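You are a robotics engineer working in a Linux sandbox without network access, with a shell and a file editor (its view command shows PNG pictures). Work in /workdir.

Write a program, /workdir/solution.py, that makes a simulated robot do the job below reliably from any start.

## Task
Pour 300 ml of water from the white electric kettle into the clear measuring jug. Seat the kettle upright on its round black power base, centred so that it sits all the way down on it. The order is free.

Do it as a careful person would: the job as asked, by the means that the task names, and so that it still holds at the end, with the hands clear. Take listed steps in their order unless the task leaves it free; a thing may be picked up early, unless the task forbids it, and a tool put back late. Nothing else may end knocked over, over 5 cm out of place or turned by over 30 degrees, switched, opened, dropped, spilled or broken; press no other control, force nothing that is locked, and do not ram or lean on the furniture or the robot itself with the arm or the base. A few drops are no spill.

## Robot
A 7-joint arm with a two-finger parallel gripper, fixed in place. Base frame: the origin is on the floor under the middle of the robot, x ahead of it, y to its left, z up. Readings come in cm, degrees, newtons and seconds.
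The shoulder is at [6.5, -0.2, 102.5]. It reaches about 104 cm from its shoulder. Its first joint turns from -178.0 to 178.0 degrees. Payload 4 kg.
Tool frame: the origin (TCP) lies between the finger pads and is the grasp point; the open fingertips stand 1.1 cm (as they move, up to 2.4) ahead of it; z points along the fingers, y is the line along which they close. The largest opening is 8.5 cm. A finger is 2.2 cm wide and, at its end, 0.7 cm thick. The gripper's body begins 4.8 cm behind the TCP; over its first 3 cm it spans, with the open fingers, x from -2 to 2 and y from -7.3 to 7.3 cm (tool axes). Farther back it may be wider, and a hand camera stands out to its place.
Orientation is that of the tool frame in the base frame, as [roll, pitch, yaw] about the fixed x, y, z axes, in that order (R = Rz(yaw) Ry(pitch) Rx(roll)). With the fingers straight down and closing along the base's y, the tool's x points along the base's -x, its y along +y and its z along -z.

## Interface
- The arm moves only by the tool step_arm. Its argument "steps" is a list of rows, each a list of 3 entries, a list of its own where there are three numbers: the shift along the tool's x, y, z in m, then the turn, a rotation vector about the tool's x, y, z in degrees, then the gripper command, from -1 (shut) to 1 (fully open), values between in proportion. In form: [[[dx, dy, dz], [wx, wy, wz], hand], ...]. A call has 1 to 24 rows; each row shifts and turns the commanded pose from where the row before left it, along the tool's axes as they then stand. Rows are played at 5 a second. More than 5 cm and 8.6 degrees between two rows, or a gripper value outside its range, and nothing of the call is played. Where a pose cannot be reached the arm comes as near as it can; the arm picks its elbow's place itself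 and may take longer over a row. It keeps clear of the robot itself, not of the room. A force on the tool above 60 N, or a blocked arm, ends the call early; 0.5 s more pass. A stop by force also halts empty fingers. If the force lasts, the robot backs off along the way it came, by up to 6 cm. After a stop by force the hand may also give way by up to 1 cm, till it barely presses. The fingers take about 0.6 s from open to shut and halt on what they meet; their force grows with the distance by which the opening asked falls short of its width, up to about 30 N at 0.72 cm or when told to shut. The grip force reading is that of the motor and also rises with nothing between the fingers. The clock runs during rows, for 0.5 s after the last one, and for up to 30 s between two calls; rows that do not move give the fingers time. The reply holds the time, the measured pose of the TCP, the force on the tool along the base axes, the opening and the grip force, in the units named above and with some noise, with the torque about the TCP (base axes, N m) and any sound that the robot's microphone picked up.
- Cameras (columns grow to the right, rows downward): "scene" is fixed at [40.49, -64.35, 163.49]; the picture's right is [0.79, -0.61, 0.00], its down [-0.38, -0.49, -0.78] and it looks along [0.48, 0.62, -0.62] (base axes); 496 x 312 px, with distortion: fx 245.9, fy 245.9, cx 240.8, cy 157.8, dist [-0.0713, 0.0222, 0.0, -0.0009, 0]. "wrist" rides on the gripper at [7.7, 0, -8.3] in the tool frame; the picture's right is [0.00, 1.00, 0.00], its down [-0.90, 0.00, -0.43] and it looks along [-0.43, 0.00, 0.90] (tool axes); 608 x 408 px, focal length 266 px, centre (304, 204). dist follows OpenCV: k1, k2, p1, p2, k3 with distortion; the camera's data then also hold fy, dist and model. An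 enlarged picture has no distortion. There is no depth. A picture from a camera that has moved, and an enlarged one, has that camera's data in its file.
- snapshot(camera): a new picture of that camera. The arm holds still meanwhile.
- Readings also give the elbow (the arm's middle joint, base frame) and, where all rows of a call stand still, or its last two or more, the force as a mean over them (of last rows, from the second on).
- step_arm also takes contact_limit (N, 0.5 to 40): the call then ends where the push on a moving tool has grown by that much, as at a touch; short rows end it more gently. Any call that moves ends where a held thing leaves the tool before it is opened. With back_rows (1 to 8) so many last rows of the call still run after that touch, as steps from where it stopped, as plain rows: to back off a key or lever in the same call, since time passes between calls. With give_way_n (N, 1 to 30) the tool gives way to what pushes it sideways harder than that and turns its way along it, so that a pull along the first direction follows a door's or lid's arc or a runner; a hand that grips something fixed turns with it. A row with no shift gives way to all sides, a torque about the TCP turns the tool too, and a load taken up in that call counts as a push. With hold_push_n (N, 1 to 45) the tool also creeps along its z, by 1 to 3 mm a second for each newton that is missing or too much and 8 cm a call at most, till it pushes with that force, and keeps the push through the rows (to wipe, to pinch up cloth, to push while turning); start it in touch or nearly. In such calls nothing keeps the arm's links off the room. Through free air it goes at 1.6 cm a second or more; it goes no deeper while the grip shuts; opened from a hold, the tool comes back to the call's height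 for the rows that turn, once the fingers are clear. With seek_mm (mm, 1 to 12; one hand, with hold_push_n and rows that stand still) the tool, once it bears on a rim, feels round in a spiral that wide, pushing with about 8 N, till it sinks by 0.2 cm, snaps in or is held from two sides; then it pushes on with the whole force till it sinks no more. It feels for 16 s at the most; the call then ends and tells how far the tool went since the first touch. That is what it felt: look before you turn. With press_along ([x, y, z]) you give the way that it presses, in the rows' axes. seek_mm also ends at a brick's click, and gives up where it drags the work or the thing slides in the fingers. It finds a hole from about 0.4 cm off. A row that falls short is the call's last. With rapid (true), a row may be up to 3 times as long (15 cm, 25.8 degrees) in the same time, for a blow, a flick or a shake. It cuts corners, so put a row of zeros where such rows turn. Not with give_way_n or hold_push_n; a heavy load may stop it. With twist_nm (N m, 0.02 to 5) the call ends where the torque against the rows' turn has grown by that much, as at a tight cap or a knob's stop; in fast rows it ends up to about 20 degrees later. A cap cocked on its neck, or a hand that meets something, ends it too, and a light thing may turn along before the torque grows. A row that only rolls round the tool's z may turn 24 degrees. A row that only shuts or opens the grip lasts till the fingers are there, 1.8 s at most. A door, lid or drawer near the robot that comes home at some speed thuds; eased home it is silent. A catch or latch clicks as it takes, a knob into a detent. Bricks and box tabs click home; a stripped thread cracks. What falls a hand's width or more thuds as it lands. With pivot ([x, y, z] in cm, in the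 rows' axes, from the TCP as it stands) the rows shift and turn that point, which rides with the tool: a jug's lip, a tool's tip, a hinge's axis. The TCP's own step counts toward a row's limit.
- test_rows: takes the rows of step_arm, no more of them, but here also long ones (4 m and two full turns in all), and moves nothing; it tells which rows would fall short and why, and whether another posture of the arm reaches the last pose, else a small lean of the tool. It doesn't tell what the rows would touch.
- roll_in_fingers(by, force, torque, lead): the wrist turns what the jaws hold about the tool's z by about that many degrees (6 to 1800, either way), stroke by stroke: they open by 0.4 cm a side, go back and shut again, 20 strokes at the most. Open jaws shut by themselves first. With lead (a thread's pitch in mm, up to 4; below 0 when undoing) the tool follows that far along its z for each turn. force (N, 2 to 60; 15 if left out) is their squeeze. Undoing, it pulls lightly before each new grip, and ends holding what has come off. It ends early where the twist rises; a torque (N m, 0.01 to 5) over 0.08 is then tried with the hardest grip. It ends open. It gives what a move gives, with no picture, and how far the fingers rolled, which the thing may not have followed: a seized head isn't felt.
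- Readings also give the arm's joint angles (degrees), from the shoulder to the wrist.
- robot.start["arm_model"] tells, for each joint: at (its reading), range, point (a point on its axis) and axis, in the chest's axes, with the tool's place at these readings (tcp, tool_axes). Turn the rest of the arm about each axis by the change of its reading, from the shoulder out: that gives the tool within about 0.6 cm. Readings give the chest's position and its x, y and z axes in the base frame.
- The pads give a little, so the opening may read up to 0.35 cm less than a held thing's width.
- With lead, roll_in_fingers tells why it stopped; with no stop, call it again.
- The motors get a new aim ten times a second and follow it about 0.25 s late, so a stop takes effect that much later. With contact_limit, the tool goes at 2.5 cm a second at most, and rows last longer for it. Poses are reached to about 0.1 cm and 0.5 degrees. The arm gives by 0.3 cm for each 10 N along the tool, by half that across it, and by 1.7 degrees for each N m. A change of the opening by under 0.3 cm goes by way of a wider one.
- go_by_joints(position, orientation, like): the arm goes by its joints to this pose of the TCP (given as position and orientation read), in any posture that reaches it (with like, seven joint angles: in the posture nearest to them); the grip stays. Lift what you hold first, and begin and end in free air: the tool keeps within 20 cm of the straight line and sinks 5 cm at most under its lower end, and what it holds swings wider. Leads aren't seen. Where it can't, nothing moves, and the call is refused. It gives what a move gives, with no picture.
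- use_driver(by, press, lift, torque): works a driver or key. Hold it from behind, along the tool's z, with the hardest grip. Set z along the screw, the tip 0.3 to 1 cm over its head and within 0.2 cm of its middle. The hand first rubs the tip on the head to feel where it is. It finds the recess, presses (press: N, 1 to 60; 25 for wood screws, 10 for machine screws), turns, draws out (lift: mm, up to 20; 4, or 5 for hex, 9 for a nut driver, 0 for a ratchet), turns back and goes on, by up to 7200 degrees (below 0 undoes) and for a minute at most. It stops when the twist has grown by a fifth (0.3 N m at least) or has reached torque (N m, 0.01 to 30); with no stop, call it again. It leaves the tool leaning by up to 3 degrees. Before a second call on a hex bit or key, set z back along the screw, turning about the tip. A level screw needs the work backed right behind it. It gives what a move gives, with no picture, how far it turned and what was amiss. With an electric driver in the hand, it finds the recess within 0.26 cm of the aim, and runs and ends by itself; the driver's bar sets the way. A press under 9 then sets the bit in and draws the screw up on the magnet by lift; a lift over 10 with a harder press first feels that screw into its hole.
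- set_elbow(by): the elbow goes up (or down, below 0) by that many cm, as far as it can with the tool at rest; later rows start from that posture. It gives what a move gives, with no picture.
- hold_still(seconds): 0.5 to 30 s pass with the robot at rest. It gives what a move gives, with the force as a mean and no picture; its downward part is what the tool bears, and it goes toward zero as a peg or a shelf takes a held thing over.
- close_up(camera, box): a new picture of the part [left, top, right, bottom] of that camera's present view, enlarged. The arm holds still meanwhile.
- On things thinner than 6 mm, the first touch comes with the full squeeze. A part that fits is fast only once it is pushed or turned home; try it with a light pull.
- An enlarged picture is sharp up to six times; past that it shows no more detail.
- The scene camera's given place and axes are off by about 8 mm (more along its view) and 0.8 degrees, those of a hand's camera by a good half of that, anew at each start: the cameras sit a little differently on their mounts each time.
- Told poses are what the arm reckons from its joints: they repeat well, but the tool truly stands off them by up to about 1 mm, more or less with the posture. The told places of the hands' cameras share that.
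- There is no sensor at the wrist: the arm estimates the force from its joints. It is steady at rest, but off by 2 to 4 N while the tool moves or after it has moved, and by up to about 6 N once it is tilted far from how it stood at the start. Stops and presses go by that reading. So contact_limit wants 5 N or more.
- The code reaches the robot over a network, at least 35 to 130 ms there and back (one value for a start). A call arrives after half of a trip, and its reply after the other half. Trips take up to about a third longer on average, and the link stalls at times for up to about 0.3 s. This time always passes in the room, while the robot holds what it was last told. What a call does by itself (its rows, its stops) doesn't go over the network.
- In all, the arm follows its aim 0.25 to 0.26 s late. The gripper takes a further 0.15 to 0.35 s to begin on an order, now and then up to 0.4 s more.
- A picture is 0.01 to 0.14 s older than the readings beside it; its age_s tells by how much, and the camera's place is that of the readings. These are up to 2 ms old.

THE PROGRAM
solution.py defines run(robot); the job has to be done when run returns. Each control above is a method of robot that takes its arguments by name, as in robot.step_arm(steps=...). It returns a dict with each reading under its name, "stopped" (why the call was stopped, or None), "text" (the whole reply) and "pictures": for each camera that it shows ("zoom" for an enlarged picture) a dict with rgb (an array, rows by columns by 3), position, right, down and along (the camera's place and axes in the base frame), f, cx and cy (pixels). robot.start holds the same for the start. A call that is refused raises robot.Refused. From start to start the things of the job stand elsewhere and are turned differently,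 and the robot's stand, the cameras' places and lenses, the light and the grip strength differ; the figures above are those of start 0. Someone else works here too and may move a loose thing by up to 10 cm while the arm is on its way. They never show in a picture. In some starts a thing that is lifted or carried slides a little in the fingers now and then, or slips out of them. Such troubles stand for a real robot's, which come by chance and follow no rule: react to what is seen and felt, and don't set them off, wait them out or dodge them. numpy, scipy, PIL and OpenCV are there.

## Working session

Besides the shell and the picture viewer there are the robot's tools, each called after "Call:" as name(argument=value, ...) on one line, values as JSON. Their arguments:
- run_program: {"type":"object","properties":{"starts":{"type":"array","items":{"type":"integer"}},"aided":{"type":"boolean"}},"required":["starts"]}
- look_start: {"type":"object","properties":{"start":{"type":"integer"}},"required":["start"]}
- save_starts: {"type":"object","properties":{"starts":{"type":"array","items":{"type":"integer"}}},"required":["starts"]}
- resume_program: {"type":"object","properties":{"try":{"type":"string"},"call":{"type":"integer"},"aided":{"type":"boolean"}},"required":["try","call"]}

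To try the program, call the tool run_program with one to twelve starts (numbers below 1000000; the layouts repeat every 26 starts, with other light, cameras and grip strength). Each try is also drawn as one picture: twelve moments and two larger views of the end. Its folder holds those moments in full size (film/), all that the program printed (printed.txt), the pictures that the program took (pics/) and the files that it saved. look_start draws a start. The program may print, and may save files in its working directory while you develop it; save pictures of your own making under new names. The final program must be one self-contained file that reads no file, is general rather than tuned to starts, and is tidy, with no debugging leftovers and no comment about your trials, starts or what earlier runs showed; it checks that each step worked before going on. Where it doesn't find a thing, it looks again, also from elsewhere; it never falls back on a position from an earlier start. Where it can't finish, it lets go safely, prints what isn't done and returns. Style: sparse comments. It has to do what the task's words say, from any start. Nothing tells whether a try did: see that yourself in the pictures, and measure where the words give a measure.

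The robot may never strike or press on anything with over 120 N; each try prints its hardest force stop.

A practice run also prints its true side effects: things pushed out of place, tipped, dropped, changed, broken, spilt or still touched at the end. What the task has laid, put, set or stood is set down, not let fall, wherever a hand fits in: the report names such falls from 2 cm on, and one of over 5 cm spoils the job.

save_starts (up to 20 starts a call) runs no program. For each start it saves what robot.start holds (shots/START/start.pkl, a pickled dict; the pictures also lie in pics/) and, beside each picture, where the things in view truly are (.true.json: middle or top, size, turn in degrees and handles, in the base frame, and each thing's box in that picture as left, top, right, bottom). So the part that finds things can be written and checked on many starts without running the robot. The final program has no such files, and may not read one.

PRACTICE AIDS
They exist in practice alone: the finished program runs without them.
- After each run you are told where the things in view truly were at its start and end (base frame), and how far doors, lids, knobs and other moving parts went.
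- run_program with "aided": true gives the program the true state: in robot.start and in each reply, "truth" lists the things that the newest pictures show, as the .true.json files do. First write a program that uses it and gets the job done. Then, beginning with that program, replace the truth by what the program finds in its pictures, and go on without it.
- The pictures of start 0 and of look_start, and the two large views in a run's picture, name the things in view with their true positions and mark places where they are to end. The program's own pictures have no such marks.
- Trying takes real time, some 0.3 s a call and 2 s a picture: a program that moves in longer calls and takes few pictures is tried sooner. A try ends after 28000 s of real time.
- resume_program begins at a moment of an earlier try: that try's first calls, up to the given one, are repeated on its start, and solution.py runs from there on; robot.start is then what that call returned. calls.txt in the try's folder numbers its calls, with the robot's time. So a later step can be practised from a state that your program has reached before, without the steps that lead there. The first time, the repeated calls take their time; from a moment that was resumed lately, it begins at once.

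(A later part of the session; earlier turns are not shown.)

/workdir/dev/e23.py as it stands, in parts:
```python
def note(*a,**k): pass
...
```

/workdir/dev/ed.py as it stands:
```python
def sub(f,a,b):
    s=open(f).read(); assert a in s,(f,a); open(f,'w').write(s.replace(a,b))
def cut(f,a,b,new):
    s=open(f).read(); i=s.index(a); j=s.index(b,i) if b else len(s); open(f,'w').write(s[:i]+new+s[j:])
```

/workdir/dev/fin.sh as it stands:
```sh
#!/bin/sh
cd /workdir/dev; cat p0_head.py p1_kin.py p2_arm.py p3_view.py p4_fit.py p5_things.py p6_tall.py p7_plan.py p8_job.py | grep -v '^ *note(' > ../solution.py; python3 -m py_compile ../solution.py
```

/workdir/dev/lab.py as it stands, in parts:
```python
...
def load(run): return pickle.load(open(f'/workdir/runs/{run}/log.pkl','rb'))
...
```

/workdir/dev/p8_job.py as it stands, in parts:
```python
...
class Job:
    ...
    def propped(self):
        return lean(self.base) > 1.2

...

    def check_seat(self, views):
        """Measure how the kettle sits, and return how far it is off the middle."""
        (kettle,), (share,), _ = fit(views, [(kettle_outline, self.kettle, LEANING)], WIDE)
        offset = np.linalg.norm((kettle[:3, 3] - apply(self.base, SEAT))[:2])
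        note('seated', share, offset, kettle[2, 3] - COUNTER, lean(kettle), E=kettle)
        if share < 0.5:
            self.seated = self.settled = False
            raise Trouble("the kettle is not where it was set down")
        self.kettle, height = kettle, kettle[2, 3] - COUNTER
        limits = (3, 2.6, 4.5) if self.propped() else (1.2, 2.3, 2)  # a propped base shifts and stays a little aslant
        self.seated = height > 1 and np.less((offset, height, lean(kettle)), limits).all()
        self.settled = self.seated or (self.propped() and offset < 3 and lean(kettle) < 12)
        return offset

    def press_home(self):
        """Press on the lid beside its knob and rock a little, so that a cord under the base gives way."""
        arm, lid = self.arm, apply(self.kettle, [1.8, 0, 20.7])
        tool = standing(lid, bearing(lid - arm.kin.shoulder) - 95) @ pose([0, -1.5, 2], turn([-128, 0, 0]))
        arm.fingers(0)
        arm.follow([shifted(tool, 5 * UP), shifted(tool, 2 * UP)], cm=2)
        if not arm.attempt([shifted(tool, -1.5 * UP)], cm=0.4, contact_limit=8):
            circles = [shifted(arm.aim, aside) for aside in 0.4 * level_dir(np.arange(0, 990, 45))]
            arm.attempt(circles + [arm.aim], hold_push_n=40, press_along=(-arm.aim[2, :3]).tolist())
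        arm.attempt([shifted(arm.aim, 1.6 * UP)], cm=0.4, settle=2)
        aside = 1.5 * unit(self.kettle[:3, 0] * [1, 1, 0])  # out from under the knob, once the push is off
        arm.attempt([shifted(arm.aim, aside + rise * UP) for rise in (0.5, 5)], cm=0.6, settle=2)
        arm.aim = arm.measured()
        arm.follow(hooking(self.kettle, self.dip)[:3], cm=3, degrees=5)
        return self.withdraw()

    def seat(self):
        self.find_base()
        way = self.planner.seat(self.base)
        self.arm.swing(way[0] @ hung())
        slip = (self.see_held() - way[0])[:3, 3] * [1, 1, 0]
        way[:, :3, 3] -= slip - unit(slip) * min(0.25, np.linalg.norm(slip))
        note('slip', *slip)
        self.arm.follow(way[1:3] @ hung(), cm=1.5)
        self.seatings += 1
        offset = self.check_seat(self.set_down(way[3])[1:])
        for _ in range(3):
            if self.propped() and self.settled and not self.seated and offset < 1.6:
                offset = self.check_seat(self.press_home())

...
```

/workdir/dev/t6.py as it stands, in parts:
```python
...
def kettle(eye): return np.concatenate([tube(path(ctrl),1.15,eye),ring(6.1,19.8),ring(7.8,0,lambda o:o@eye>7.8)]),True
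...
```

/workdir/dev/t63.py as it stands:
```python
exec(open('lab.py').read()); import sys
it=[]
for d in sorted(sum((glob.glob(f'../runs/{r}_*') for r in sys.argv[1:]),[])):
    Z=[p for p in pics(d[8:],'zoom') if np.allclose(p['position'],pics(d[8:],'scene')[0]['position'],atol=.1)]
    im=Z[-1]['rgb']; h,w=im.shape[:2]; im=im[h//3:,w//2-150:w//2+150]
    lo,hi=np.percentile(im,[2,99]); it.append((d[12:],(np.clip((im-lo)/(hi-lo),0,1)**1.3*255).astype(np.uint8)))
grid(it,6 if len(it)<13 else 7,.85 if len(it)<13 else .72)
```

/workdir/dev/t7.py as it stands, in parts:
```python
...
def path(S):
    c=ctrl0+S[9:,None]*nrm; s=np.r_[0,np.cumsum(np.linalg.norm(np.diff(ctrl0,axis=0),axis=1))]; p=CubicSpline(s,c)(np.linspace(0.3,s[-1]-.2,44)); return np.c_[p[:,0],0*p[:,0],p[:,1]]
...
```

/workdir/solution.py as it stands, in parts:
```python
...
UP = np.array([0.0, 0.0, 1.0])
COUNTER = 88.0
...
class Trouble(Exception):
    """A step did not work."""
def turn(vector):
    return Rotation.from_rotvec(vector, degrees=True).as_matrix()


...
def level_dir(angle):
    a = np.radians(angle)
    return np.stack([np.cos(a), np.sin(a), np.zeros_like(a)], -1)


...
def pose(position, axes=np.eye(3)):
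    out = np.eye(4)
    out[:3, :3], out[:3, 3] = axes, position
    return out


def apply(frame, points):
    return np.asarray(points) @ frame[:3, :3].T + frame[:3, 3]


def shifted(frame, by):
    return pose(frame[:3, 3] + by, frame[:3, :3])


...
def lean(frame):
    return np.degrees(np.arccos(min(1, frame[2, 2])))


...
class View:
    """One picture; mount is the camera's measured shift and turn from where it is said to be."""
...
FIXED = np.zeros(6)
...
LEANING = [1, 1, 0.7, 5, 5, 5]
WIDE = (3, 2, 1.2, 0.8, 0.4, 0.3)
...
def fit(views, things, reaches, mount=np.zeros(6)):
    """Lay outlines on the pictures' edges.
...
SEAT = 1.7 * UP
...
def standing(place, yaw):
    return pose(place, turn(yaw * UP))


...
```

View /workdir/pics/m2.png

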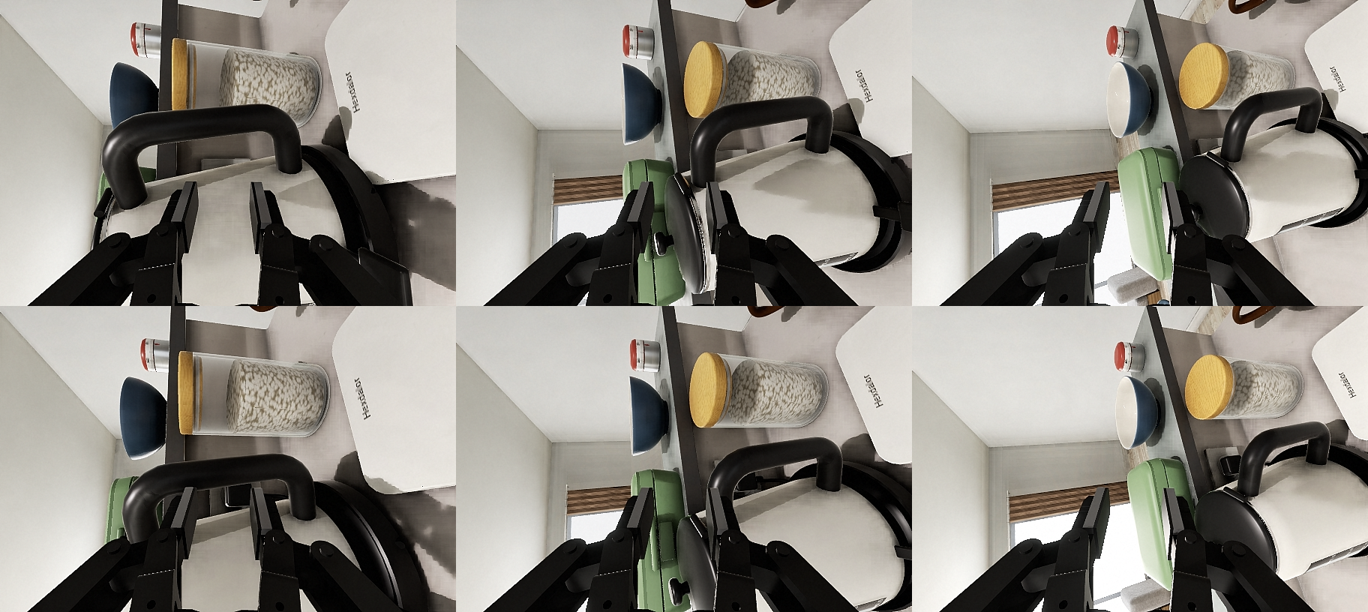

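```bash
cd /workdir/dev; cp p8_job.py old7_job.py; python3 - <<'E'
from ed import *
f='p8_job.py'
cut(f,"    def check_seat(self, views):","    def press_home(self):",'''    def check_seat(self, views, pressed=False):
        """Measure how the kettle sits, and return how far it is off the middle."""
        for by in [0 * UP] + [reach * level_dir(around) for reach in (2, 4) for around in range(0, 360, 45)]:
            (kettle,), (share,), _ = fit(views, [(kettle_outline, shifted(self.kettle, by), LEANING)], WIDE)
            if share > 0.55:
                break
        else:
            self.seated = self.settled = False
            raise Trouble("the kettle is not where it was set down")
        offset = np.linalg.norm((kettle[:3, 3] - apply(self.base, SEAT))[:2])
        note('seated', share, offset, kettle[2, 3] - COUNTER, lean(kettle), E=kettle)
        self.kettle, height = kettle, kettle[2, 3] - COUNTER
        limits = (3, 2.6, 4.5) if self.propped() else (1.2, 2.3, 2)  # a propped base shifts and stays a little aslant
        self.seated = height > 1 and np.less((offset, height, lean(kettle)), limits).all()
        self.settled = self.seated or (self.propped() and (pressed or offset < 3) and lean(kettle) < 12)
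        return offset

''')
sub(f,"self.check_seat(self.press_home())","self.check_seat(self.press_home(), pressed=True)")
E
./fin.sh; cp ../solution.py sol_v058.py; cat > t71.py <<'E'
import sys,json,glob,numpy as np
sys.path.insert(0,'/workdir')
from solution import *
from PIL import Image
def V(run,n):
    j=json.load(open(f'/workdir/runs/{run}/pics/{n:03d}_wrist.json'))
    j['rgb']=np.array(Image.open(f'/workdir/runs/{run}/pics/{n:03d}_wrist.png').convert('RGB'))
    return View(j,True,FIXED)
def mk(k,b):
    j=Job.__new__(Job); j.kettle=k; j.base=b; return j
for run,first,later in (('057_start1112',(179,181,183,185),[(197,199,201)]),('056_start1086',(192,194,196,198),[(209,211,213),(223,225,227)])):
    j=mk(standing(np.array([87.3,8.6,90.7]),-125),pose([87.1,8.5,89.7],turn([0,6,0])))
    for i,ns in enumerate([first]+later):
        o=j.check_seat([V(run,n) for n in ns],pressed=i>0); print(run,round(o,1),j.kettle[:3,3].round(1),round(lean(j.kettle),1),j.seated,j.settled)
for s,b,y in ((1102,(77.8,29.6),-112),(1105,(79,15),-112),(1107,(66.8,12.8),-117),(1113,(74,20),-119),(1109,(71.4,20.3),-112)):
    run=f'057_start{s}'; ns=sorted(int(p.split('/')[-1][:3]) for p in glob.glob(f'/workdir/runs/{run}/pics/*_wrist.png'))[-4:]
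    j=mk(standing(np.array([*b,89.6]),y),pose([*b,89.7-SEAT[2]*0]))
    vs=[V(run,n) for n in ns]; sh=fit(vs,[(kettle_outline,j.kettle,LEANING)],WIDE)[1]
    o=j.check_seat(vs); print(run,np.round(sh,2),round(o,1),j.kettle[:3,3].round(1),round(lean(j.kettle),1),j.seated,j.settled)
E
timeout 100 python3 t71.py; grep -c "note(" ../solution.py; awk 'length>120' ../solution.py | wc -l; grep -n "#" ../solution.py; grep -n "TILTING" ../solution.py
```

```text
057_start1112 1.1 [88.2  8.9 91.1] 4.5 False True
057_start1112 4.8 [89.2 12.9 90.8] 3.7 False True
056_start1086 2.3 [88.1 10.6 90. ] 3.0 True True
056_start1086 2.8 [88.  11.2 90. ] 3.0 True True
056_start1086 5.9 [88.7 14.2 90.1] 4.2 False True
057_start1102 [0.84] 0.2 [77.9 29.4 89.2] 1.1 True True
057_start1105 [0.86] 0.7 [78.3 14.7 89.4] 0.7 True True
057_start1107 [0.83] 0.5 [67.2 12.7 89.3] 1.4 True True
057_start1113 [0.76] 0.6 [73.7 19.5 90.1] 1.5 True True
057_start1109 [0.83] 0.4 [71.8 20.2 90. ] 1.1 True True
0
0
238:            # The wrist is bent over to its other side high up, where nothing is in its way.
572:# The tool in the kettle's frame: on the top of the handle, or level with both fingers through it.
978:        if not self.hidden:  # a hidden jug is read by the hand's camera, with the kettle put back after each step
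986:            need = TARGET - max(self.poured, expected - 12)  # what a step has held back comes with the next
1009:            if self.propped() and apart(base, self.base) < 2.5:  # from so low, its edge merges with its shadow
1028:        limits = (3, 2.6, 4.5) if self.propped() else (1.2, 2.3, 2)  # a propped base shifts and stays a little aslant
1043:        aside = 1.5 * unit(self.kettle[:3, 0] * [1, 1, 0])  # out from under the knob, once the push is off
330:TILTING = [1, 1, 0.3, 3, 3, 0]
773:        things = [(kettle_outline, kettle, [1, 1, 0, 0, 0, 5]), (base_outline, base, TILTING)]
```

Call:
run_program(starts=[1114,1115,1116,1117,1118,1119,1120,1121,1122,1123,1124,1138])

```text
start 1114: the program ran to its end; ended at 213 s after 146 calls; force stops 0; side effects: none; picture: runs/058_start1114/film.png
truly, at the start (base frame, cm): electric kettle middle [34.4, 44.5, 97.8], turned -9.0 degrees; measuring jug middle [44.8, 13.6, 95.2], turned -98.0 degrees; kettle base top [80.2, 30.3, 89.7], turned -160.0 degrees; kettle lid middle [31.7, 45.0, 107.9], turned to -0.0 degrees (shut 0.0, open 82.0); kettle switch middle [35.3, 34.6, 90.2], turned to -0.0 degrees (shut 0.0, open 14.0)
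truly, at the end (base frame, cm): electric kettle middle [78.9, 27.3, 99.4], turned -112.0 degrees; measuring jug middle [44.8, 13.6, 95.2], turned -98.0 degrees; kettle lid middle [80.0, 29.9, 109.5], turned to -0.0 degrees (shut 0.0, open 82.0); lunch box lid middle [97.1, 20.0, 115.0], turned to -0.0 degrees (shut 0.0, open 105.0); lunch box middle [97.4, 20.0, 110.4], turned -93.0 degrees; kettle switch middle [69.1, 28.7, 91.8], turned to 0.0 degrees (shut 0.0, open 14.0); lid middle [84.0, 1.0, 104.7], turned -90.0 degrees; teacup middle [97.4, 41.0, 111.4], turned -60.0 degrees; kettle base plug middle [91.9, 13.0, 97.5], turned -90.0 degrees; kettle base middle [80.2, 30.3, 89.1], turned -160.0 degrees; kitchen scale middle [66.5, 7.5, 88.9], turned -90.0 degrees; kettle base cord middle [85.2, 15.0, 89.4]; tumbler middle [64.2, 50.5, 95.0], turned -90.0 degrees; glass storage jar middle [84.0, 1.0, 96.2], turned -90.0 degrees; cereal bowl middle [97.4, -2.0, 111.7], turned -90.0 degrees; kitchen scale tare button middle [57.9, 2.0, 89.9], slid to -0.0 (shut 0.0, open 0.2)
truly, parts that move: kettle lid turns from 0 (shut) to 82 (open) degrees: -0 at the start, -0 to -0 on the way, -0 at the end; kettle switch turns from 0 (shut) to 14 (open) degrees: -0 at the start, -0 to -0 on the way, 0 at the end; kitchen scale tare button slides from 0 (shut) to 2 (open) mm: -0 at the start, -0 to -0 on the way, -0 at the end; lunch box lid turns from 0 (shut) to 105 (open) degrees: -0 at the start, -0 to -0 on the way, -0 at the end; dial turns from 0 (shut) to 355 (open) degrees: 0 at the start, 0 to 0 on the way, 0 at the end
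Done: the jug holds about 298 ml and the kettle is seated on its base.

start 1115: the program ran to its end; ended at 199 s after 144 calls; force stops 0; side effects: none; picture: runs/058_start1115/film.png
truly, at the start (base frame, cm): electric kettle middle [58.7, -7.4, 97.8], turned -95.0 degrees; measuring jug middle [36.9, -36.2, 95.2], turned 27.0 degrees; kettle base top [76.2, -50.3, 89.7], turned -129.0 degrees; kettle lid middle [59.0, -4.6, 107.9], turned to -0.0 degrees (shut 0.0, open 82.0); kettle switch middle [48.9, -8.9, 90.2], turned to -0.0 degrees (shut 0.0, open 14.0)
truly, at the end (base frame, cm): electric kettle middle [73.8, -51.5, 99.4], turned -157.0 degrees; measuring jug middle [37.0, -36.4, 95.2], turned 26.0 degrees; kettle lid middle [76.4, -50.5, 109.5], turned to -0.0 degrees (shut 0.0, open 82.0); kettle switch middle [67.8, -43.5, 91.8], turned to 0.0 degrees (shut 0.0, open 14.0); lunch box lid middle [86.4, -72.2, 115.0], turned to -0.0 degrees (shut 0.0, open 105.0); lid middle [63.7, -76.4, 104.7], turned -135.0 degrees; lunch box middle [86.6, -72.4, 110.4], turned -138.0 degrees; kettle base middle [76.2, -50.3, 89.1], turned -129.0 degrees; kitchen scale middle [55.9, -59.4, 88.9], turned -135.0 degrees; kettle base plug middle [77.7, -73.5, 97.5], turned -135.0 degrees; teacup middle [101.4, -57.5, 111.4], turned -105.0 degrees; tumbler middle [84.6, -27.3, 95.0], turned -135.0 degrees; glass storage jar middle [63.7, -76.4, 96.2], turned -135.0 degrees; kettle base cord middle [78.5, -67.6, 89.3]; teapot lid middle [43.8, -75.6, 100.9], turned -45.0 degrees; cereal bowl middle [71.0, -88.0, 111.7], turned -135.0 degrees
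truly, parts that move: kettle lid turns from 0 (shut) to 82 (open) degrees: -0 at the start, -0 to -0 on the way, -0 at the end; kettle switch turns from 0 (shut) to 14 (open) degrees: -0 at the start, -0 to -0 on the way, 0 at the end; top drawer slides from 0 (shut) to 475 (open) mm: 0 at the start, 0 to 0 on the way, 0 at the end; kitchen scale tare button slides from 0 (shut) to 2 (open) mm: -0 at the start, -0 to -0 on the way, -0 at the end; dial turns from 0 (shut) to 355 (open) degrees: 0 at the start, 0 to 0 on the way, 0 at the end; lunch box lid turns from 0 (shut) to 105 (open) degrees: -0 at the start, -0 to -0 on the way, -0 at the end
Done: the jug holds about 305 ml and the kettle is seated on its base.

start 1116: the program ran to its end; ended at 213 s after 145 calls; force stops 0; side effects: none; picture: runs/058_start1116/film.png
truly, at the start (base frame, cm): electric kettle middle [32.3, 42.9, 97.8], turned -84.0 degrees; measuring jug middle [36.3, 6.1, 95.2], turned -116.0 degrees; kettle base top [82.5, 26.9, 89.7], turned -174.0 degrees; kettle lid middle [32.1, 45.7, 107.9], turned to -0.0 degrees (shut 0.0, open 82.0); kettle switch middle [22.9, 39.5, 90.2], turned to -0.0 degrees (shut 0.0, open 14.0)
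truly, at the end (base frame, cm): electric kettle middle [81.1, 24.0, 99.4], turned -113.0 degrees; measuring jug middle [36.3, 6.1, 95.2], turned -116.0 degrees; kettle lid middle [82.2, 26.6, 109.5], turned to -0.0 degrees (shut 0.0, open 82.0); lunch box lid middle [97.1, 15.0, 115.0], turned to -0.0 degrees (shut 0.0, open 105.0); lunch box middle [97.4, 15.0, 110.4], turned -93.0 degrees; kettle switch middle [71.2, 25.6, 91.8], turned to 0.0 degrees (shut 0.0, open 14.0); teacup middle [97.4, 36.0, 111.4], turned -60.0 degrees; lid middle [84.0, -4.0, 104.7], turned -90.0 degrees; kettle base plug middle [91.9, 8.0, 97.5], turned -90.0 degrees; kettle base middle [82.5, 26.9, 89.1], turned -174.0 degrees; kettle base cord middle [84.8, 11.4, 89.6]; tumbler middle [64.2, 45.5, 95.0], turned -90.0 degrees; kitchen scale middle [66.5, 2.5, 88.9], turned -90.0 degrees; cereal bowl middle [97.4, -7.0, 111.7], turned -90.0 degrees; glass storage jar middle [84.0, -4.0, 96.2], turned -90.0 degrees; funnel middle [97.4, 53.0, 114.5], turned -90.0 degrees
truly, parts that move: kettle lid turns from 0 (shut) to 82 (open) degrees: -0 at the start, -0 to -0 on the way, -0 at the end; kettle switch turns from 0 (shut) to 14 (open) degrees: -0 at the start, -0 to -0 on the way, 0 at the end; kitchen scale tare button slides from 0 (shut) to 2 (open) mm: -0 at the start, -0 to -0 on the way, -0 at the end; dial turns from 0 (shut) to 355 (open) degrees: 0 at the start, 0 to 0 on the way, 0 at the end; lunch box lid turns from 0 (shut) to 105 (open) degrees: -0 at the start, -0 to -0 on the way, -0 at the end; top drawer slides from 0 (shut) to 475 (open) mm: 0 at the start, 0 to 0 on the way, 0 at the end; second drawer slides from 0 (shut) to 475 (open) mm: 0 at the start, 0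 to 0 on the way, 0 at the end
Done: the jug holds about 295 ml and the kettle is seated on its base.

start 1117: the program ran to its end; ended at 376 s after 262 calls; force stops 0; side effects: spilled 7 ml or g; something was spilt; picture: runs/058_start1117/film.png
truly, at the start (base frame, cm): electric kettle middle [41.8, 16.9, 97.8], turned 101.0 degrees; measuring jug middle [34.6, -9.7, 95.2], turned 56.0 degrees; kettle base top [72.1, 13.9, 89.7], turned -82.0 degrees; kettle lid middle [42.3, 14.1, 107.9], turned to -0.0 degrees (shut 0.0, open 82.0); kettle switch middle [50.8, 21.1, 90.2], turned to -0.0 degrees (shut 0.0, open 14.0); teaspoon middle [56.0, 34.5, 88.7], turned -82.0 degrees; tumbler middle [69.2, 35.5, 95.0], turned -90.0 degrees
truly, at the end (base frame, cm): electric kettle middle [71.1, 10.7, 99.4], turned -102.0 degrees; measuring jug middle [34.6, -9.7, 95.2], turned 56.0 degrees; kettle lid middle [71.8, 13.4, 109.5], turned to -0.0 degrees (shut 0.0, open 82.0); kettle switch middle [61.2, 10.4, 91.8], turned to 0.0 degrees (shut 0.0, open 14.0); kettle base middle [72.1, 13.9, 89.1], turned -82.0 degrees; kitchen scale middle [71.5, -7.5, 88.9], turned -90.0 degrees; lid middle [89.0, -14.0, 104.7], turned -90.0 degrees; lunch box lid middle [102.1, 5.0, 115.0], turned to -0.0 degrees (shut 0.0, open 105.0); tumbler middle [69.2, 35.5, 95.0], turned -90.0 degrees; kettle base cord middle [88.9, 4.4, 90.4]; lunch box middle [102.4, 5.0, 110.4], turned -93.0 degrees; kettle base plug middle [96.9, -2.0, 97.5], turned -90.0 degrees; teapot lid middle [74.4, -27.5, 100.9], turned 0.0 degrees; teaspoon middle [56.0, 34.5, 88.7], turned -82.0 degrees; glass storage jar middle [89.0, -14.0, 96.2], turned -90.0 degrees
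truly, parts that move: kettle lid turns from 0 (shut) to 82 (open) degrees: -0 at the start, -0 to -0 on the way, -0 at the end; kettle switch turns from 0 (shut) to 14 (open) degrees: -0 at the start, -0 to -0 on the way, 0 at the end; kitchen scale tare button slides from 0 (shut) to 2 (open) mm: -0 at the start, -0 to -0 on the way, -0 at the end; top drawer slides from 0 (shut) to 475 (open) mm: 0 at the start, 0 to 0 on the way, 0 at the end; lunch box lid turns from 0 (shut) to 105 (open) degrees: -0 at the start, -0 to -0 on the way, -0 at the end
Starting over: a move was cut short (stopped in row 9: the arm was blocked (hand on something outside); the commanded pose is now the measured one).
Done: the jug holds about 295 ml and the kettle is seated on its base.

start 1118: the program ran to its end; ended at 224 s after 150 calls; force stops 0; side effects: none; picture: runs/058_start1118/film.png
truly, at the start (base frame, cm): electric kettle middle [36.1, 23.8, 97.8], turned 26.0 degrees; measuring jug middle [41.1, -1.8, 95.2], turned 111.0 degrees; kettle base top [84.4, 7.7, 89.7], turned -79.0 degrees; kettle lid middle [33.6, 22.6, 107.9], turned to -0.0 degrees (shut 0.0, open 82.0); kettle switch middle [42.6, 16.2, 90.2], turned to -0.0 degrees (shut 0.0, open 14.0); teaspoon middle [56.0, 29.5, 88.7], turned -82.0 degrees
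truly, at the end (base frame, cm): electric kettle middle [82.3, 5.3, 99.4], turned -124.0 degrees; measuring jug middle [41.1, -1.8, 95.2], turned 111.0 degrees; kettle lid middle [83.9, 7.6, 109.5], turned to -0.0 degrees (shut 0.0, open 82.0); lunch box lid middle [102.1, 0.0, 115.0], turned to -0.0 degrees (shut 0.0, open 105.0); kettle switch middle [73.0, 8.7, 91.8], turned to 0.0 degrees (shut 0.0, open 14.0); lunch box middle [102.4, 0.0, 110.4], turned -93.0 degrees; lid middle [89.0, -19.0, 104.7], turned -90.0 degrees; teacup middle [102.4, 21.0, 111.4], turned -60.0 degrees; kettle base middle [84.4, 7.7, 89.1], turned -79.0 degrees; kettle base plug middle [96.9, -7.0, 97.5], turned -90.0 degrees; kitchen scale middle [71.5, -12.5, 88.9], turned -90.0 degrees; tumbler middle [69.2, 30.5, 95.0], turned -90.0 degrees; glass storage jar middle [89.0, -19.0, 96.2], turned -90.0 degrees; kitchen scale tare button middle [62.9, -18.0, 89.9], slid to -0.0 (shut 0.0, open 0.2); kettle base cord middle [95.7, -2.4, 89.4]; cereal bowl middle [102.4, -22.0, 111.7], turned -90.0 degrees
truly, parts that move: kettle lid turns from 0 (shut) to 82 (open) degrees: -0 at the start, -0 to -0 on the way, -0 at the end; kettle switch turns from 0 (shut) to 14 (open) degrees: -0 at the start, -0 to -0 on the way, 0 at the end; kitchen scale tare button slides from 0 (shut) to 2 (open) mm: -0 at the start, -0 to -0 on the way, -0 at the end; top drawer slides from 0 (shut) to 475 (open) mm: 0 at the start, 0 to 0 on the way, 0 at the end; second drawer slides from 0 (shut) to 475 (open) mm: 0 at the start, 0 to 0 on the way, 0 at the end; lunch box lid turns from 0 (shut) to 105 (open) degrees: -0 at the start, -0 to -0 on the way, -0 at the end
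Done: the jug holds about 301 ml and the kettle is seated on its base.

start 1119: the program ran to its end; ended at 201 s after 144 calls; force stops 0; side effects: none; picture: runs/058_start1119/film.png
truly, at the start (base frame, cm): electric kettle middle [30.7, 28.4, 97.8], turned 118.0 degrees; measuring jug middle [30.9, 1.5, 95.2], turned 166.0 degrees; kettle base top [68.8, 21.4, 89.7], turned -84.0 degrees; kettle lid middle [32.0, 25.9, 107.9], turned to -0.0 degrees (shut 0.0, open 82.0); dish cloth middle [40.9, -16.3, 89.4], its own corners [[38.8, -12.6, 88.1], [35.0, -18.3, 88.1], [48.1, -23.5, 88.1], [50.4, -4.9, 88.1]], 30% lying open; kitchen scale tare button middle [57.9, -8.0, 89.9], slid to -0.0 (shut 0.0, open 0.2)
truly, at the end (base frame, cm): electric kettle middle [67.6, 18.4, 99.4], turned -113.0 degrees; measuring jug middle [30.9, 1.5, 95.2], turned 166.0 degrees; kettle lid middle [68.7, 21.0, 109.5], turned to -0.0 degrees (shut 0.0, open 82.0); kettle switch middle [57.7, 19.9, 91.8], turned to 0.0 degrees (shut 0.0, open 14.0); kettle base middle [68.8, 21.4, 89.1], turned -84.0 degrees; tumbler middle [64.2, 40.5, 95.0], turned -90.0 degrees; kitchen scale middle [66.5, -2.5, 88.9], turned -90.0 degrees; lunch box lid middle [97.1, 10.0, 115.0], turned to -0.0 degrees (shut 0.0, open 105.0); lid middle [84.0, -9.0, 104.7], turned -90.0 degrees; kitchen scale tare button middle [57.9, -8.0, 89.9], slid to -0.0 (shut 0.0, open 0.2); teaspoon middle [51.0, 39.5, 88.7], turned -82.0 degrees; lunch box middle [97.4, 10.0, 110.4], turned -93.0 degrees; kettle base cord middle [84.6, 10.7, 90.6]; teacup middle [97.4, 31.0, 111.4], turned -60.0 degrees; kettle base plug middle [91.9, 3.0, 97.5], turned -90.0 degrees
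truly, parts that move: kettle lid turns from 0 (shut) to 82 (open) degrees: -0 at the start, -0 to -0 on the way, -0 at the end; kitchen scale tare button slides from 0 (shut) to 2 (open) mm: -0 at the start, -0 to -0 on the way, -0 at the end; kettle switch turns from 0 (shut) to 14 (open) degrees: -0 at the start, -0 to -0 on the way, 0 at the end; top drawer slides from 0 (shut) to 475 (open) mm: 0 at the start, 0 to 0 on the way, 0 at the end; lunch box lid turns from 0 (shut) to 105 (open) degrees: -0 at the start, -0 to -0 on the way, -0 at the end
Done: the jug holds about 296 ml and the kettle is seated on its base.

start 1120: the program ran to its end; ended at 207 s after 151 calls; force stops 0; side effects: none; picture: runs/058_start1120/film.png
truly, at the start (base frame, cm): electric kettle middle [34.3, 33.0, 97.8], turned 15.0 degrees; measuring jug middle [32.9, 3.4, 95.2], turned 11.0 degrees; kettle base top [81.8, 17.2, 89.7], turned -92.0 degrees; kettle lid middle [31.6, 32.3, 107.9], turned to -0.0 degrees (shut 0.0, open 82.0); kettle switch middle [39.2, 24.3, 90.2], turned to -0.0 degrees (shut 0.0, open 14.0); teaspoon middle [51.0, 39.5, 88.7], turned -82.0 degrees
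truly, at the end (base frame, cm): electric kettle middle [80.9, 14.3, 99.4], turned -107.0 degrees; measuring jug middle [32.9, 3.4, 95.2], turned 11.0 degrees; kettle lid middle [81.7, 17.0, 109.5], turned to -0.0 degrees (shut 0.0, open 82.0); lunch box lid middle [97.1, 10.0, 115.0], turned to -0.0 degrees (shut 0.0, open 105.0); lunch box middle [97.4, 10.0, 110.4], turned -93.0 degrees; lid middle [84.0, -9.0, 104.7], turned -90.0 degrees; kettle switch middle [70.9, 14.8, 91.8], turned to 0.0 degrees (shut 0.0, open 14.0); kettle base plug middle [91.9, 3.0, 97.5], turned -90.0 degrees; teacup middle [97.4, 31.0, 111.4], turned -60.0 degrees; kettle base middle [81.8, 17.2, 89.1], turned -92.0 degrees; cereal bowl middle [97.4, -12.0, 111.7], turned -90.0 degrees; kitchen scale middle [66.5, -2.5, 88.9], turned -90.0 degrees; glass storage jar middle [84.0, -9.0, 96.2], turned -90.0 degrees; kettle base cord middle [90.8, 5.5, 89.5]; kitchen scale tare button middle [57.9, -8.0, 89.9], slid to -0.0 (shut 0.0, open 0.2); teapot lid middle [69.4, -22.5, 100.9], turned 0.0 degrees
truly, parts that move: kettle lid turns from 0 (shut) to 82 (open) degrees: -0 at the start, -0 to -0 on the way, -0 at the end; kettle switch turns from 0 (shut) to 14 (open) degrees: -0 at the start, -0 to -0 on the way, 0 at the end; kitchen scale tare button slides from 0 (shut) to 2 (open) mm: -0 at the start, -0 to -0 on the way, -0 at the end; top drawer slides from 0 (shut) to 475 (open) mm: 0 at the start, 0 to 0 on the way, 0 at the end; second drawer slides from 0 (shut) to 475 (open) mm: 0 at the start, 0 to 0 on the way, 0 at the end; lunch box lid turns from 0 (shut) to 105 (open) degrees: -0 at the start, -0 to -0 on the way, -0 at the end
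Done: the jug holds about 299 ml and the kettle is seated on its base.

start 1121: the program ran to its end; ended at 207 s after 148 calls; force stops 0; side effects: none; picture: runs/058_start1121/film.png
truly, at the start (base frame, cm): electric kettle middle [44.1, 40.2, 97.8], turned -162.0 degrees; measuring jug middle [39.2, 15.9, 95.2], turned -24.0 degrees; kettle base top [84.0, 25.0, 89.7], turned -90.0 degrees; kettle lid middle [46.8, 41.0, 107.9], turned to -0.0 degrees (shut 0.0, open 82.0); dish cloth middle [50.9, -11.3, 89.4], its own corners [[48.8, -7.6, 88.1], [45.0, -13.3, 88.1], [58.1, -18.5, 88.1], [60.4, 0.1, 88.1]], 30% lying open
truly, at the end (base frame, cm): electric kettle middle [85.2, 22.0, 99.4], turned -67.0 degrees; measuring jug middle [39.2, 15.9, 95.2], turned -24.0 degrees; kettle lid middle [84.2, 24.6, 109.5], turned to -0.0 degrees (shut 0.0, open 82.0); lunch box lid middle [107.1, 15.0, 115.0], turned to -0.0 degrees (shut 0.0, open 105.0); lid middle [94.0, -4.0, 104.7], turned -90.0 degrees; lunch box middle [107.4, 15.0, 110.4], turned -93.0 degrees; kettle switch middle [77.2, 16.1, 91.8], turned to 0.0 degrees (shut 0.0, open 14.0); kettle base plug middle [101.9, 8.0, 97.5], turned -90.0 degrees; kitchen scale middle [76.5, 2.5, 88.9], turned -90.0 degrees; cereal bowl middle [107.4, -7.0, 111.7], turned -90.0 degrees; kettle base middle [84.0, 25.0, 89.1], turned -90.0 degrees; glass storage jar middle [94.0, -4.0, 96.2], turned -90.0 degrees; teacup middle [107.4, 36.0, 111.4], turned -60.0 degrees; kettle base cord middle [97.7, 13.2, 89.3]; teapot lid middle [79.4, -17.5, 100.9], turned 0.0 degrees; teapot middle [79.0, -17.5, 93.9], turned 0.0 degrees
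truly, parts that move: kettle lid turns from 0 (shut) to 82 (open) degrees: -0 at the start, -0 to -0 on the way, -0 at the end; kitchen scale tare button slides from 0 (shut) to 2 (open) mm: -0 at the start, -0 to -0 on the way, -0 at the end; kettle switch turns from 0 (shut) to 14 (open) degrees: -0 at the start, -0 to -0 on the way, 0 at the end; top drawer slides from 0 (shut) to 475 (open) mm: 0 at the start, 0 to 0 on the way, 0 at the end; second drawer slides from 0 (shut) to 475 (open) mm: 0 at the start, 0 to 0 on the way, 0 at the end; lunch box lid turns from 0 (shut) to 105 (open) degrees: -0 at the start, -0 to -0 on the way, -0 at the end
Done: the jug holds about 299 ml and the kettle is seated on its base.

start 1122: the program ran to its end; ended at 213 s after 143 calls; force stops 0; side effects: none; picture: runs/058_start1122/film.png
truly, at the start (base frame, cm): electric kettle middle [29.4, 39.0, 97.8], turned -88.0 degrees; measuring jug middle [31.0, 3.7, 95.2], turned -57.0 degrees; kettle base top [71.3, 14.3, 89.7], turned -96.0 degrees; kettle lid middle [29.4, 41.8, 107.9], turned to -0.0 degrees (shut 0.0, open 82.0); kettle switch middle [19.9, 36.2, 90.2], turned to -0.0 degrees (shut 0.0, open 14.0)
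truly, at the end (base frame, cm): electric kettle middle [69.5, 11.8, 99.4], turned -122.0 degrees; measuring jug middle [31.0, 3.7, 95.2], turned -57.0 degrees; kettle lid middle [71.0, 14.2, 109.5], turned to -0.0 degrees (shut 0.0, open 82.0); kettle switch middle [60.1, 14.8, 91.8], turned to 0.0 degrees (shut 0.0, open 14.0); kettle base middle [71.3, 14.3, 89.1], turned -96.0 degrees; lunch box lid middle [97.1, 5.0, 115.0], turned to -0.0 degrees (shut 0.0, open 105.0); tumbler middle [64.2, 35.5, 95.0], turned -90.0 degrees; kitchen scale middle [66.5, -7.5, 88.9], turned -90.0 degrees; lid middle [84.0, -14.0, 104.7], turned -90.0 degrees; lunch box middle [97.4, 5.0, 110.4], turned -93.0 degrees; kitchen scale tare button middle [57.9, -13.0, 89.9], slid to -0.0 (shut 0.0, open 0.2); teaspoon middle [51.0, 34.5, 88.7], turned -82.0 degrees; teacup middle [97.4, 26.0, 111.4], turned -60.0 degrees; kettle base plug middle [91.9, -2.0, 97.5], turned -90.0 degrees; kettle base cord middle [86.1, 2.5, 89.4]
truly, parts that move: kettle lid turns from 0 (shut) to 82 (open) degrees: -0 at the start, -0 to -0 on the way, -0 at the end; kettle switch turns from 0 (shut) to 14 (open) degrees: -0 at the start, -0 to -0 on the way, 0 at the end; kitchen scale tare button slides from 0 (shut) to 2 (open) mm: -0 at the start, -0 to -0 on the way, -0 at the end; lunch box lid turns from 0 (shut) to 105 (open) degrees: -0 at the start, -0 to -0 on the way, -0 at the end; top drawer slides from 0 (shut) to 475 (open) mm: 0 at the start, 0 to 0 on the way, 0 at the end; second drawer slides from 0 (shut) to 475 (open) mm: 0 at the start, 0 to 0 on the way, 0 at the end
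Done: the jug holds about 307 ml and the kettle is seated on its base.

start 1123: the program ran to its end; ended at 227 s after 158 calls; force stops 0; side effects: none; picture: runs/058_start1123/film.png
truly, at the start (base frame, cm): electric kettle middle [33.1, 16.2, 97.8], turned -23.0 degrees; measuring jug middle [37.0, -6.7, 95.2], turned 8.0 degrees; kettle base top [73.2, 17.3, 89.7], turned -87.0 degrees; kettle lid middle [30.5, 17.3, 107.9], turned to -0.0 degrees (shut 0.0, open 82.0); kettle switch middle [31.6, 6.4, 90.2], turned to -0.0 degrees (shut 0.0, open 14.0); kitchen scale tare button middle [57.9, -13.0, 89.9], slid to -0.0 (shut 0.0, open 0.2); dish cloth middle [40.9, -21.3, 89.4], its own corners [[38.8, -17.6, 88.1], [35.0, -23.3, 88.1], [48.1, -28.5, 88.1], [50.4, -9.9, 88.1]], 30% lying open
truly, at the end (base frame, cm): electric kettle middle [72.5, 14.3, 99.4], turned -103.0 degrees; measuring jug middle [37.0, -6.7, 95.2], turned 8.0 degrees; kettle lid middle [73.1, 17.0, 109.5], turned to -0.0 degrees (shut 0.0, open 82.0); kettle switch middle [62.5, 14.0, 91.8], turned to 0.0 degrees (shut 0.0, open 14.0); lunch box lid middle [97.1, 5.0, 115.0], turned to -0.0 degrees (shut 0.0, open 105.0); kettle base middle [73.2, 17.3, 89.1], turned -87.0 degrees; lid middle [84.0, -14.0, 104.7], turned -90.0 degrees; lunch box middle [97.4, 5.0, 110.4], turned -93.0 degrees; kitchen scale middle [66.5, -7.5, 88.9], turned -90.0 degrees; tumbler middle [64.2, 35.5, 95.0], turned -90.0 degrees; teacup middle [97.4, 26.0, 111.4], turned -60.0 degrees; kettle base plug middle [91.9, -2.0, 97.5], turned -90.0 degrees; kettle base cord middle [87.1, 5.2, 89.8]; kitchen scale tare button middle [57.9, -13.0, 89.9], slid to -0.0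 (shut 0.0, open 0.2); teaspoon middle [51.0, 34.5, 88.7], turned -82.0 degrees; glass storage jar middle [84.0, -14.0, 96.2], turned -90.0 degrees
truly, parts that move: kettle lid turns from 0 (shut) to 82 (open) degrees: -0 at the start, -0 to -0 on the way, -0 at the end; kettle switch turns from 0 (shut) to 14 (open) degrees: -0 at the start, -0 to -0 on the way, 0 at the end; kitchen scale tare button slides from 0 (shut) to 2 (open) mm: -0 at the start, -0 to -0 on the way, -0 at the end; top drawer slides from 0 (shut) to 475 (open) mm: 0 at the start, 0 to 0 on the way, 0 at the end; lunch box lid turns from 0 (shut) to 105 (open) degrees: -0 at the start, -0 to -0 on the way, -0 at the end; second drawer slides from 0 (shut) to 475 (open) mm: 0 at the start, 0 to 0 on the way, 0 at the end; dial turns from 0 (shut) to 355 (open) degrees: 0 at the start, 0 to 0 on the way, 0 at the end
Done: the jug holds about 296 ml and the kettle is seated on its base.

start 1124: the program ran to its end; ended at 199 s after 145 calls; force stops 0; side effects: none; picture: runs/058_start1124/film.png
truly, at the start (base frame, cm): electric kettle middle [45.3, -3.2, 97.8], turned -142.0 degrees; measuring jug middle [24.2, -19.7, 95.2], turned 1.0 degrees; kettle base top [69.2, -47.9, 89.7], turned -127.0 degrees; dish cloth middle [13.9, -44.0, 89.4], its own corners [[15.0, -39.9, 88.1], [8.3, -41.2, 88.1], [13.8, -54.2, 88.1], [28.7, -42.6, 88.1]], 30% lying open; kettle lid middle [47.6, -1.5, 107.9], turned to -0.0 degrees (shut 0.0, open 82.0); kitchen scale tare button middle [31.8, -50.1, 89.9], slid to -0.0 (shut 0.0, open 0.2)
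truly, at the end (base frame, cm): electric kettle middle [66.4, -49.3, 99.4], turned -152.0 degrees; measuring jug middle [24.2, -19.7, 95.2], turned 1.0 degrees; kettle lid middle [68.9, -48.0, 109.5], turned to -0.0 degrees (shut 0.0, open 82.0); lunch box lid middle [72.2, -65.1, 115.0], turned to -0.0 degrees (shut 0.0, open 105.0); lunch box middle [72.4, -65.3, 110.4], turned -138.0 degrees; kettle switch middle [59.8, -41.8, 91.8], turned to 0.0 degrees (shut 0.0, open 14.0); lid middle [49.5, -69.3, 104.7], turned -135.0 degrees; teacup middle [87.3, -50.5, 111.4], turned -105.0 degrees; kettle base plug middle [63.6, -66.4, 97.5], turned -135.0 degrees; kettle base middle [69.2, -47.9, 89.1], turned -127.0 degrees; cereal bowl middle [56.9, -80.9, 111.7], turned -135.0 degrees; kitchen scale middle [41.7, -52.3, 88.9], turned -135.0 degrees; glass storage jar middle [49.5, -69.3, 96.2], turned -135.0 degrees; kettle base cord middle [67.1, -62.1, 89.5]; tumbler middle [70.5, -20.3, 95.0], turned -135.0 degrees; kitchen scale tare button middle [31.8, -50.1, 89.9], slid to -0.0 (shut 0.0, open 0.2)
truly, parts that move: kettle lid turns from 0 (shut) to 82 (open) degrees: -0 at the start, -0 to -0 on the way, -0 at the end; kitchen scale tare button slides from 0 (shut) to 2 (open) mm: -0 at the start, -0 to -0 on the way, -0 at the end; kettle switch turns from 0 (shut) to 14 (open) degrees: -0 at the start, -0 to -0 on the way, 0 at the end; top drawer slides from 0 (shut) to 475 (open) mm: 0 at the start, 0 to 0 on the way, 0 at the end; lunch box lid turns from 0 (shut) to 105 (open) degrees: -0 at the start, -0 to -0 on the way, -0 at the end
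Done: the jug holds about 302 ml and the kettle is seated on its base.

start 1138: the program ran to its end; ended at 244 s after 177 calls; force stops 0; side effects: none; picture: runs/058_start1138/film.png
truly, at the start (base frame, cm): electric kettle middle [37.0, 25.9, 97.8], turned 175.0 degrees; measuring jug middle [40.2, -3.9, 95.2], turned -174.0 degrees; kettle base top [87.1, 8.5, 90.6], turned 125.0 degrees; dish cloth middle [45.9, -16.3, 89.4], its own corners [[43.8, -12.6, 88.1], [40.0, -18.3, 88.1], [53.1, -23.5, 88.1], [55.4, -4.8, 88.1]], 30% lying open; kettle lid middle [39.8, 25.6, 107.9], turned to -0.0 degrees (shut 0.0, open 82.0); kitchen scale tare button middle [61.6, -9.0, 89.9], slid to -0.0 (shut 0.0, open 0.2)
truly, at the end (base frame, cm): electric kettle middle [86.9, 7.4, 100.0], turned -116.0 degrees; measuring jug middle [40.2, -3.9, 95.2], turned -174.0 degrees; kettle lid middle [88.1, 10.5, 109.9], turned to -0.0 degrees (shut 0.0, open 82.0); lunch box lid middle [102.1, 10.0, 115.0], turned to -0.0 degrees (shut 0.0, open 105.0); lid middle [89.0, -9.0, 104.7], turned -90.0 degrees; lunch box middle [102.4, 10.0, 110.4], turned -93.0 degrees; cereal bowl middle [102.4, -12.0, 111.7], turned -90.0 degrees; kettle base plug middle [96.9, 3.0, 97.5], turned -89.0 degrees; kettle switch middle [77.2, 9.0, 92.3], turned to 0.0 degrees (shut 0.0, open 14.0); glass storage jar middle [89.0, -9.0, 96.2], turned -90.0 degrees; kettle base middle [87.9, 9.2, 89.5], turned 134.0 degrees; teacup middle [102.4, 31.0, 111.4], turned -60.0 degrees; teapot lid middle [74.4, -22.5, 100.9], turned 0.0 degrees; kitchen scale middle [70.2, -3.5, 88.9], turned -90.0 degrees; kitchen scale tare button middle [61.6, -9.0, 89.9], slid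 to -0.0 (shut 0.0, open 0.2); dial middle [102.4, -27.0, 113.1], turned to 0.0 degrees (shut 0.0, open 355.0)
truly, parts that move: kettle lid turns from 0 (shut) to 82 (open) degrees: -0 at the start, -0 to -0 on the way, -0 at the end; kitchen scale tare button slides from 0 (shut) to 2 (open) mm: -0 at the start, -0 to -0 on the way, -0 at the end; kettle switch turns from 0 (shut) to 14 (open) degrees: -0 at the start, -0 to -0 on the way, 0 at the end; lunch box lid turns from 0 (shut) to 105 (open) degrees: -0 at the start, -0 to -0 on the way, -0 at the end; dial turns from 0 (shut) to 355 (open) degrees: 0 at the start, 0 to 0 on the way, 0 at the end; top drawer slides from 0 (shut) to 475 (open) mm: 0 at the start, 0 to 0 on the way, 0 at the end; second drawer slides from 0 (shut) to 475 (open) mm: 0 at the start, 0 to 0 on the way, 0 at the end
Done: the jug holds about 296 ml and the kettle is seated on its base.
```

View /workdir/runs/058_start1117/film.png

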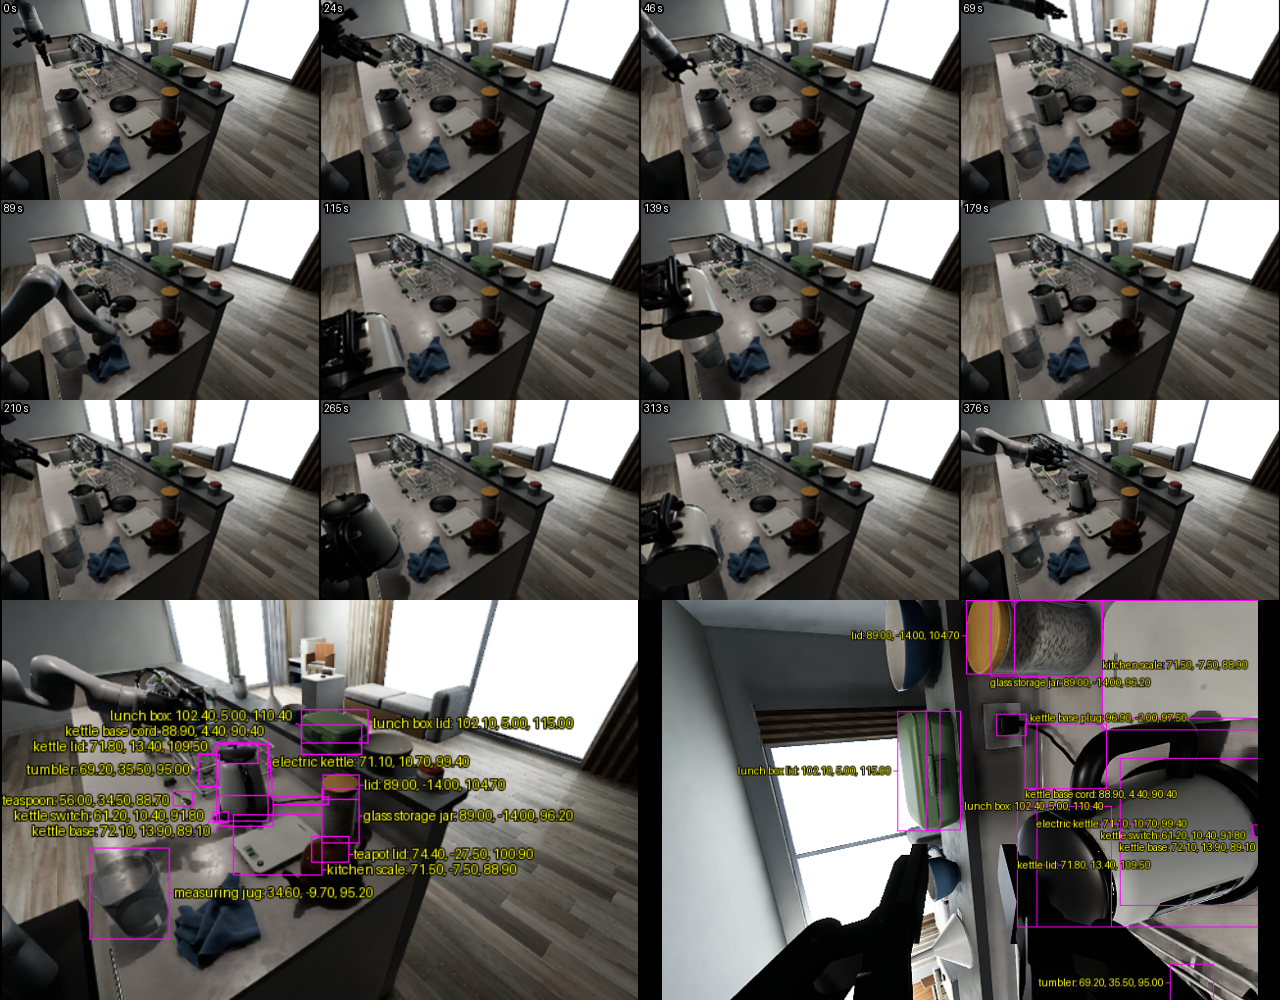

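```bash
cd /workdir/dev; timeout 60 python3 t63.py 058; cd ../runs/058_start1117; awk '{printf "%s:%s:%s ", $1,$2,substr($4,1,4)}' calls.txt | tr ' ' '\n' | sed -n 45,200p | tr '\n' ' '; echo; ls pics | grep png | sed -n 14,60p | tr '\n' ' '; ls film; cmp solution.py /workdir/solution.py && echo same
```

```text
45:39.5:snap 46:39.6:clos 47:39.8:snap 48:41.9:step 49:42.0:test 50:46.3:step 51:46.4:snap 52:47.8:step 53:47.8:snap 54:50.9:step 55:52.2:step 56:57.6:step 57:61.8:step 58:63.1:step 59:65.2:step 60:65.3:snap 61:66.5:step 62:66.6:test 63:68.9:step 64:69.0:test 65:72.3:step 66:72.4:test 67:75.7:step 68:75.8:test 69:79.0:step 70:80.6:set_ 71:80.6:snap 72:83.0:step 73:83.1:snap 74:87.8:step 75:89.2:step 76:91.9:step 77:92.0:snap 78:94.2:step 79:99.6:step 80:100.5:step 81:100.6:snap 82:102.8:step 83:102.9:clos 84:104.4:step 85:108.5:step 86:111.3:step 87:111.4:clos 88:113.2:step 89:115.2:step 90:115.3:snap 91:116.3:step 92:119.3:hold 93:120.9:step 94:123.0:hold 95:125.8:step 96:125.8:clos 97:128.0:step 98:129.9:step 99:133.0:hold 100:134.5:step 101:136.6:hold 102:138.8:step 103:144.2:step 104:145.1:step 105:145.9:step 106:151.3:step 107:152.2:step 108:153.1:set_ 109:155.8:step 110:156.6:step 111:157.7:hold 112:158.8:step 113:159.9:hold 114:160.7:step 115:161.8:hold 116:163.3:step 117:164.3:hold 118:166.8:step 119:168.0:step 120:168.1:snap 121:169.4:step 122:169.5:snap 123:170.9:step 124:170.9:snap 125:172.3:step 126:172.4:snap 127:173.8:step 128:173.8:snap 129:175.2:step 130:178.8:go_b 131:184.1:go_b 132:184.2:test 133:188.5:step 134:188.5:test 135:193.5:step 136:193.5:snap 137:193.6:test 138:195.5:step 139:195.6:snap 140:195.7:test 141:197.1:step 142:197.1:snap 143:197.2:test 144:198.5:step 145:199.3:set_ 146:199.4:snap 147:199.5:test 148:200.8:step 149:201.7:set_ 150:201.8:snap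 151:201.8:test 152:203.1:step 153:204.0:set_ 154:204.0:test 155:205.0:step 156:205.8:set_ 157:205.9:snap 158:206.0:test 159:208.1:step 160:210.1:set_ 161:210.2:snap 162:210.3:test 163:211.6:step 164:211.7:snap 165:211.8:test 166:213.1:step 167:213.2:snap 168:213.3:test 169:215.0:step 170:215.8:set_ 171:215.9:snap 172:216.0:test 173:217.7:step 174:218.6:set_ 175:218.6:snap 176:224.9:test 177:228.6:step 178:228.7:snap 179:228.7:clos 180:230.8:step 181:230.9:test 182:233.5:step 183:233.6:test 184:236.9:step 185:237.0:test 186:243.1:step 187:245.1:step 188:245.2:snap 189:247.5:step 190:247.6:snap 191:251.6:step 192:252.9:step 193:255.7:step 194:255.8:snap 195:257.9:step 196:263.3:step 197:264.5:step 198:265.3:set_ 199:265.4:snap 200:267.6:step 
050_wrist.png 051_zoom.png 052_scene.png 057_wrist.png 059_wrist.png 069_wrist.png 082_wrist.png 085_wrist.png 090_wrist.png 096_wrist.png 098_zoom.png 103_zoom.png 107_wrist.png 114_zoom.png 142_wrist.png 145_wrist.png 147_wrist.png 149_wrist.png 151_wrist.png 161_wrist.png 164_wrist.png 167_wrist.png 172_wrist.png 176_wrist.png 183_wrist.png 188_wrist.png 191_wrist.png 194_wrist.png 198_wrist.png 202_wrist.png 206_wrist.png 207_zoom.png 217_wrist.png 219_wrist.png 224_wrist.png 230_wrist.png 232_zoom.png 236_zoom.png 240_wrist.png 246_zoom.png 254_zoom.png 262_zoom.png 270_zoom.png 278_wrist.png 280_wrist.png 290_wrist.png 293_wrist.png 00_0s.png
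01_24s.png
02_46s.png
03_69s.png
04_89s.png
05_115s.png
06_139s.png
07_179s.png
08_210s.png
09_265s.png
10_313s.png
11_376s.png
same
```

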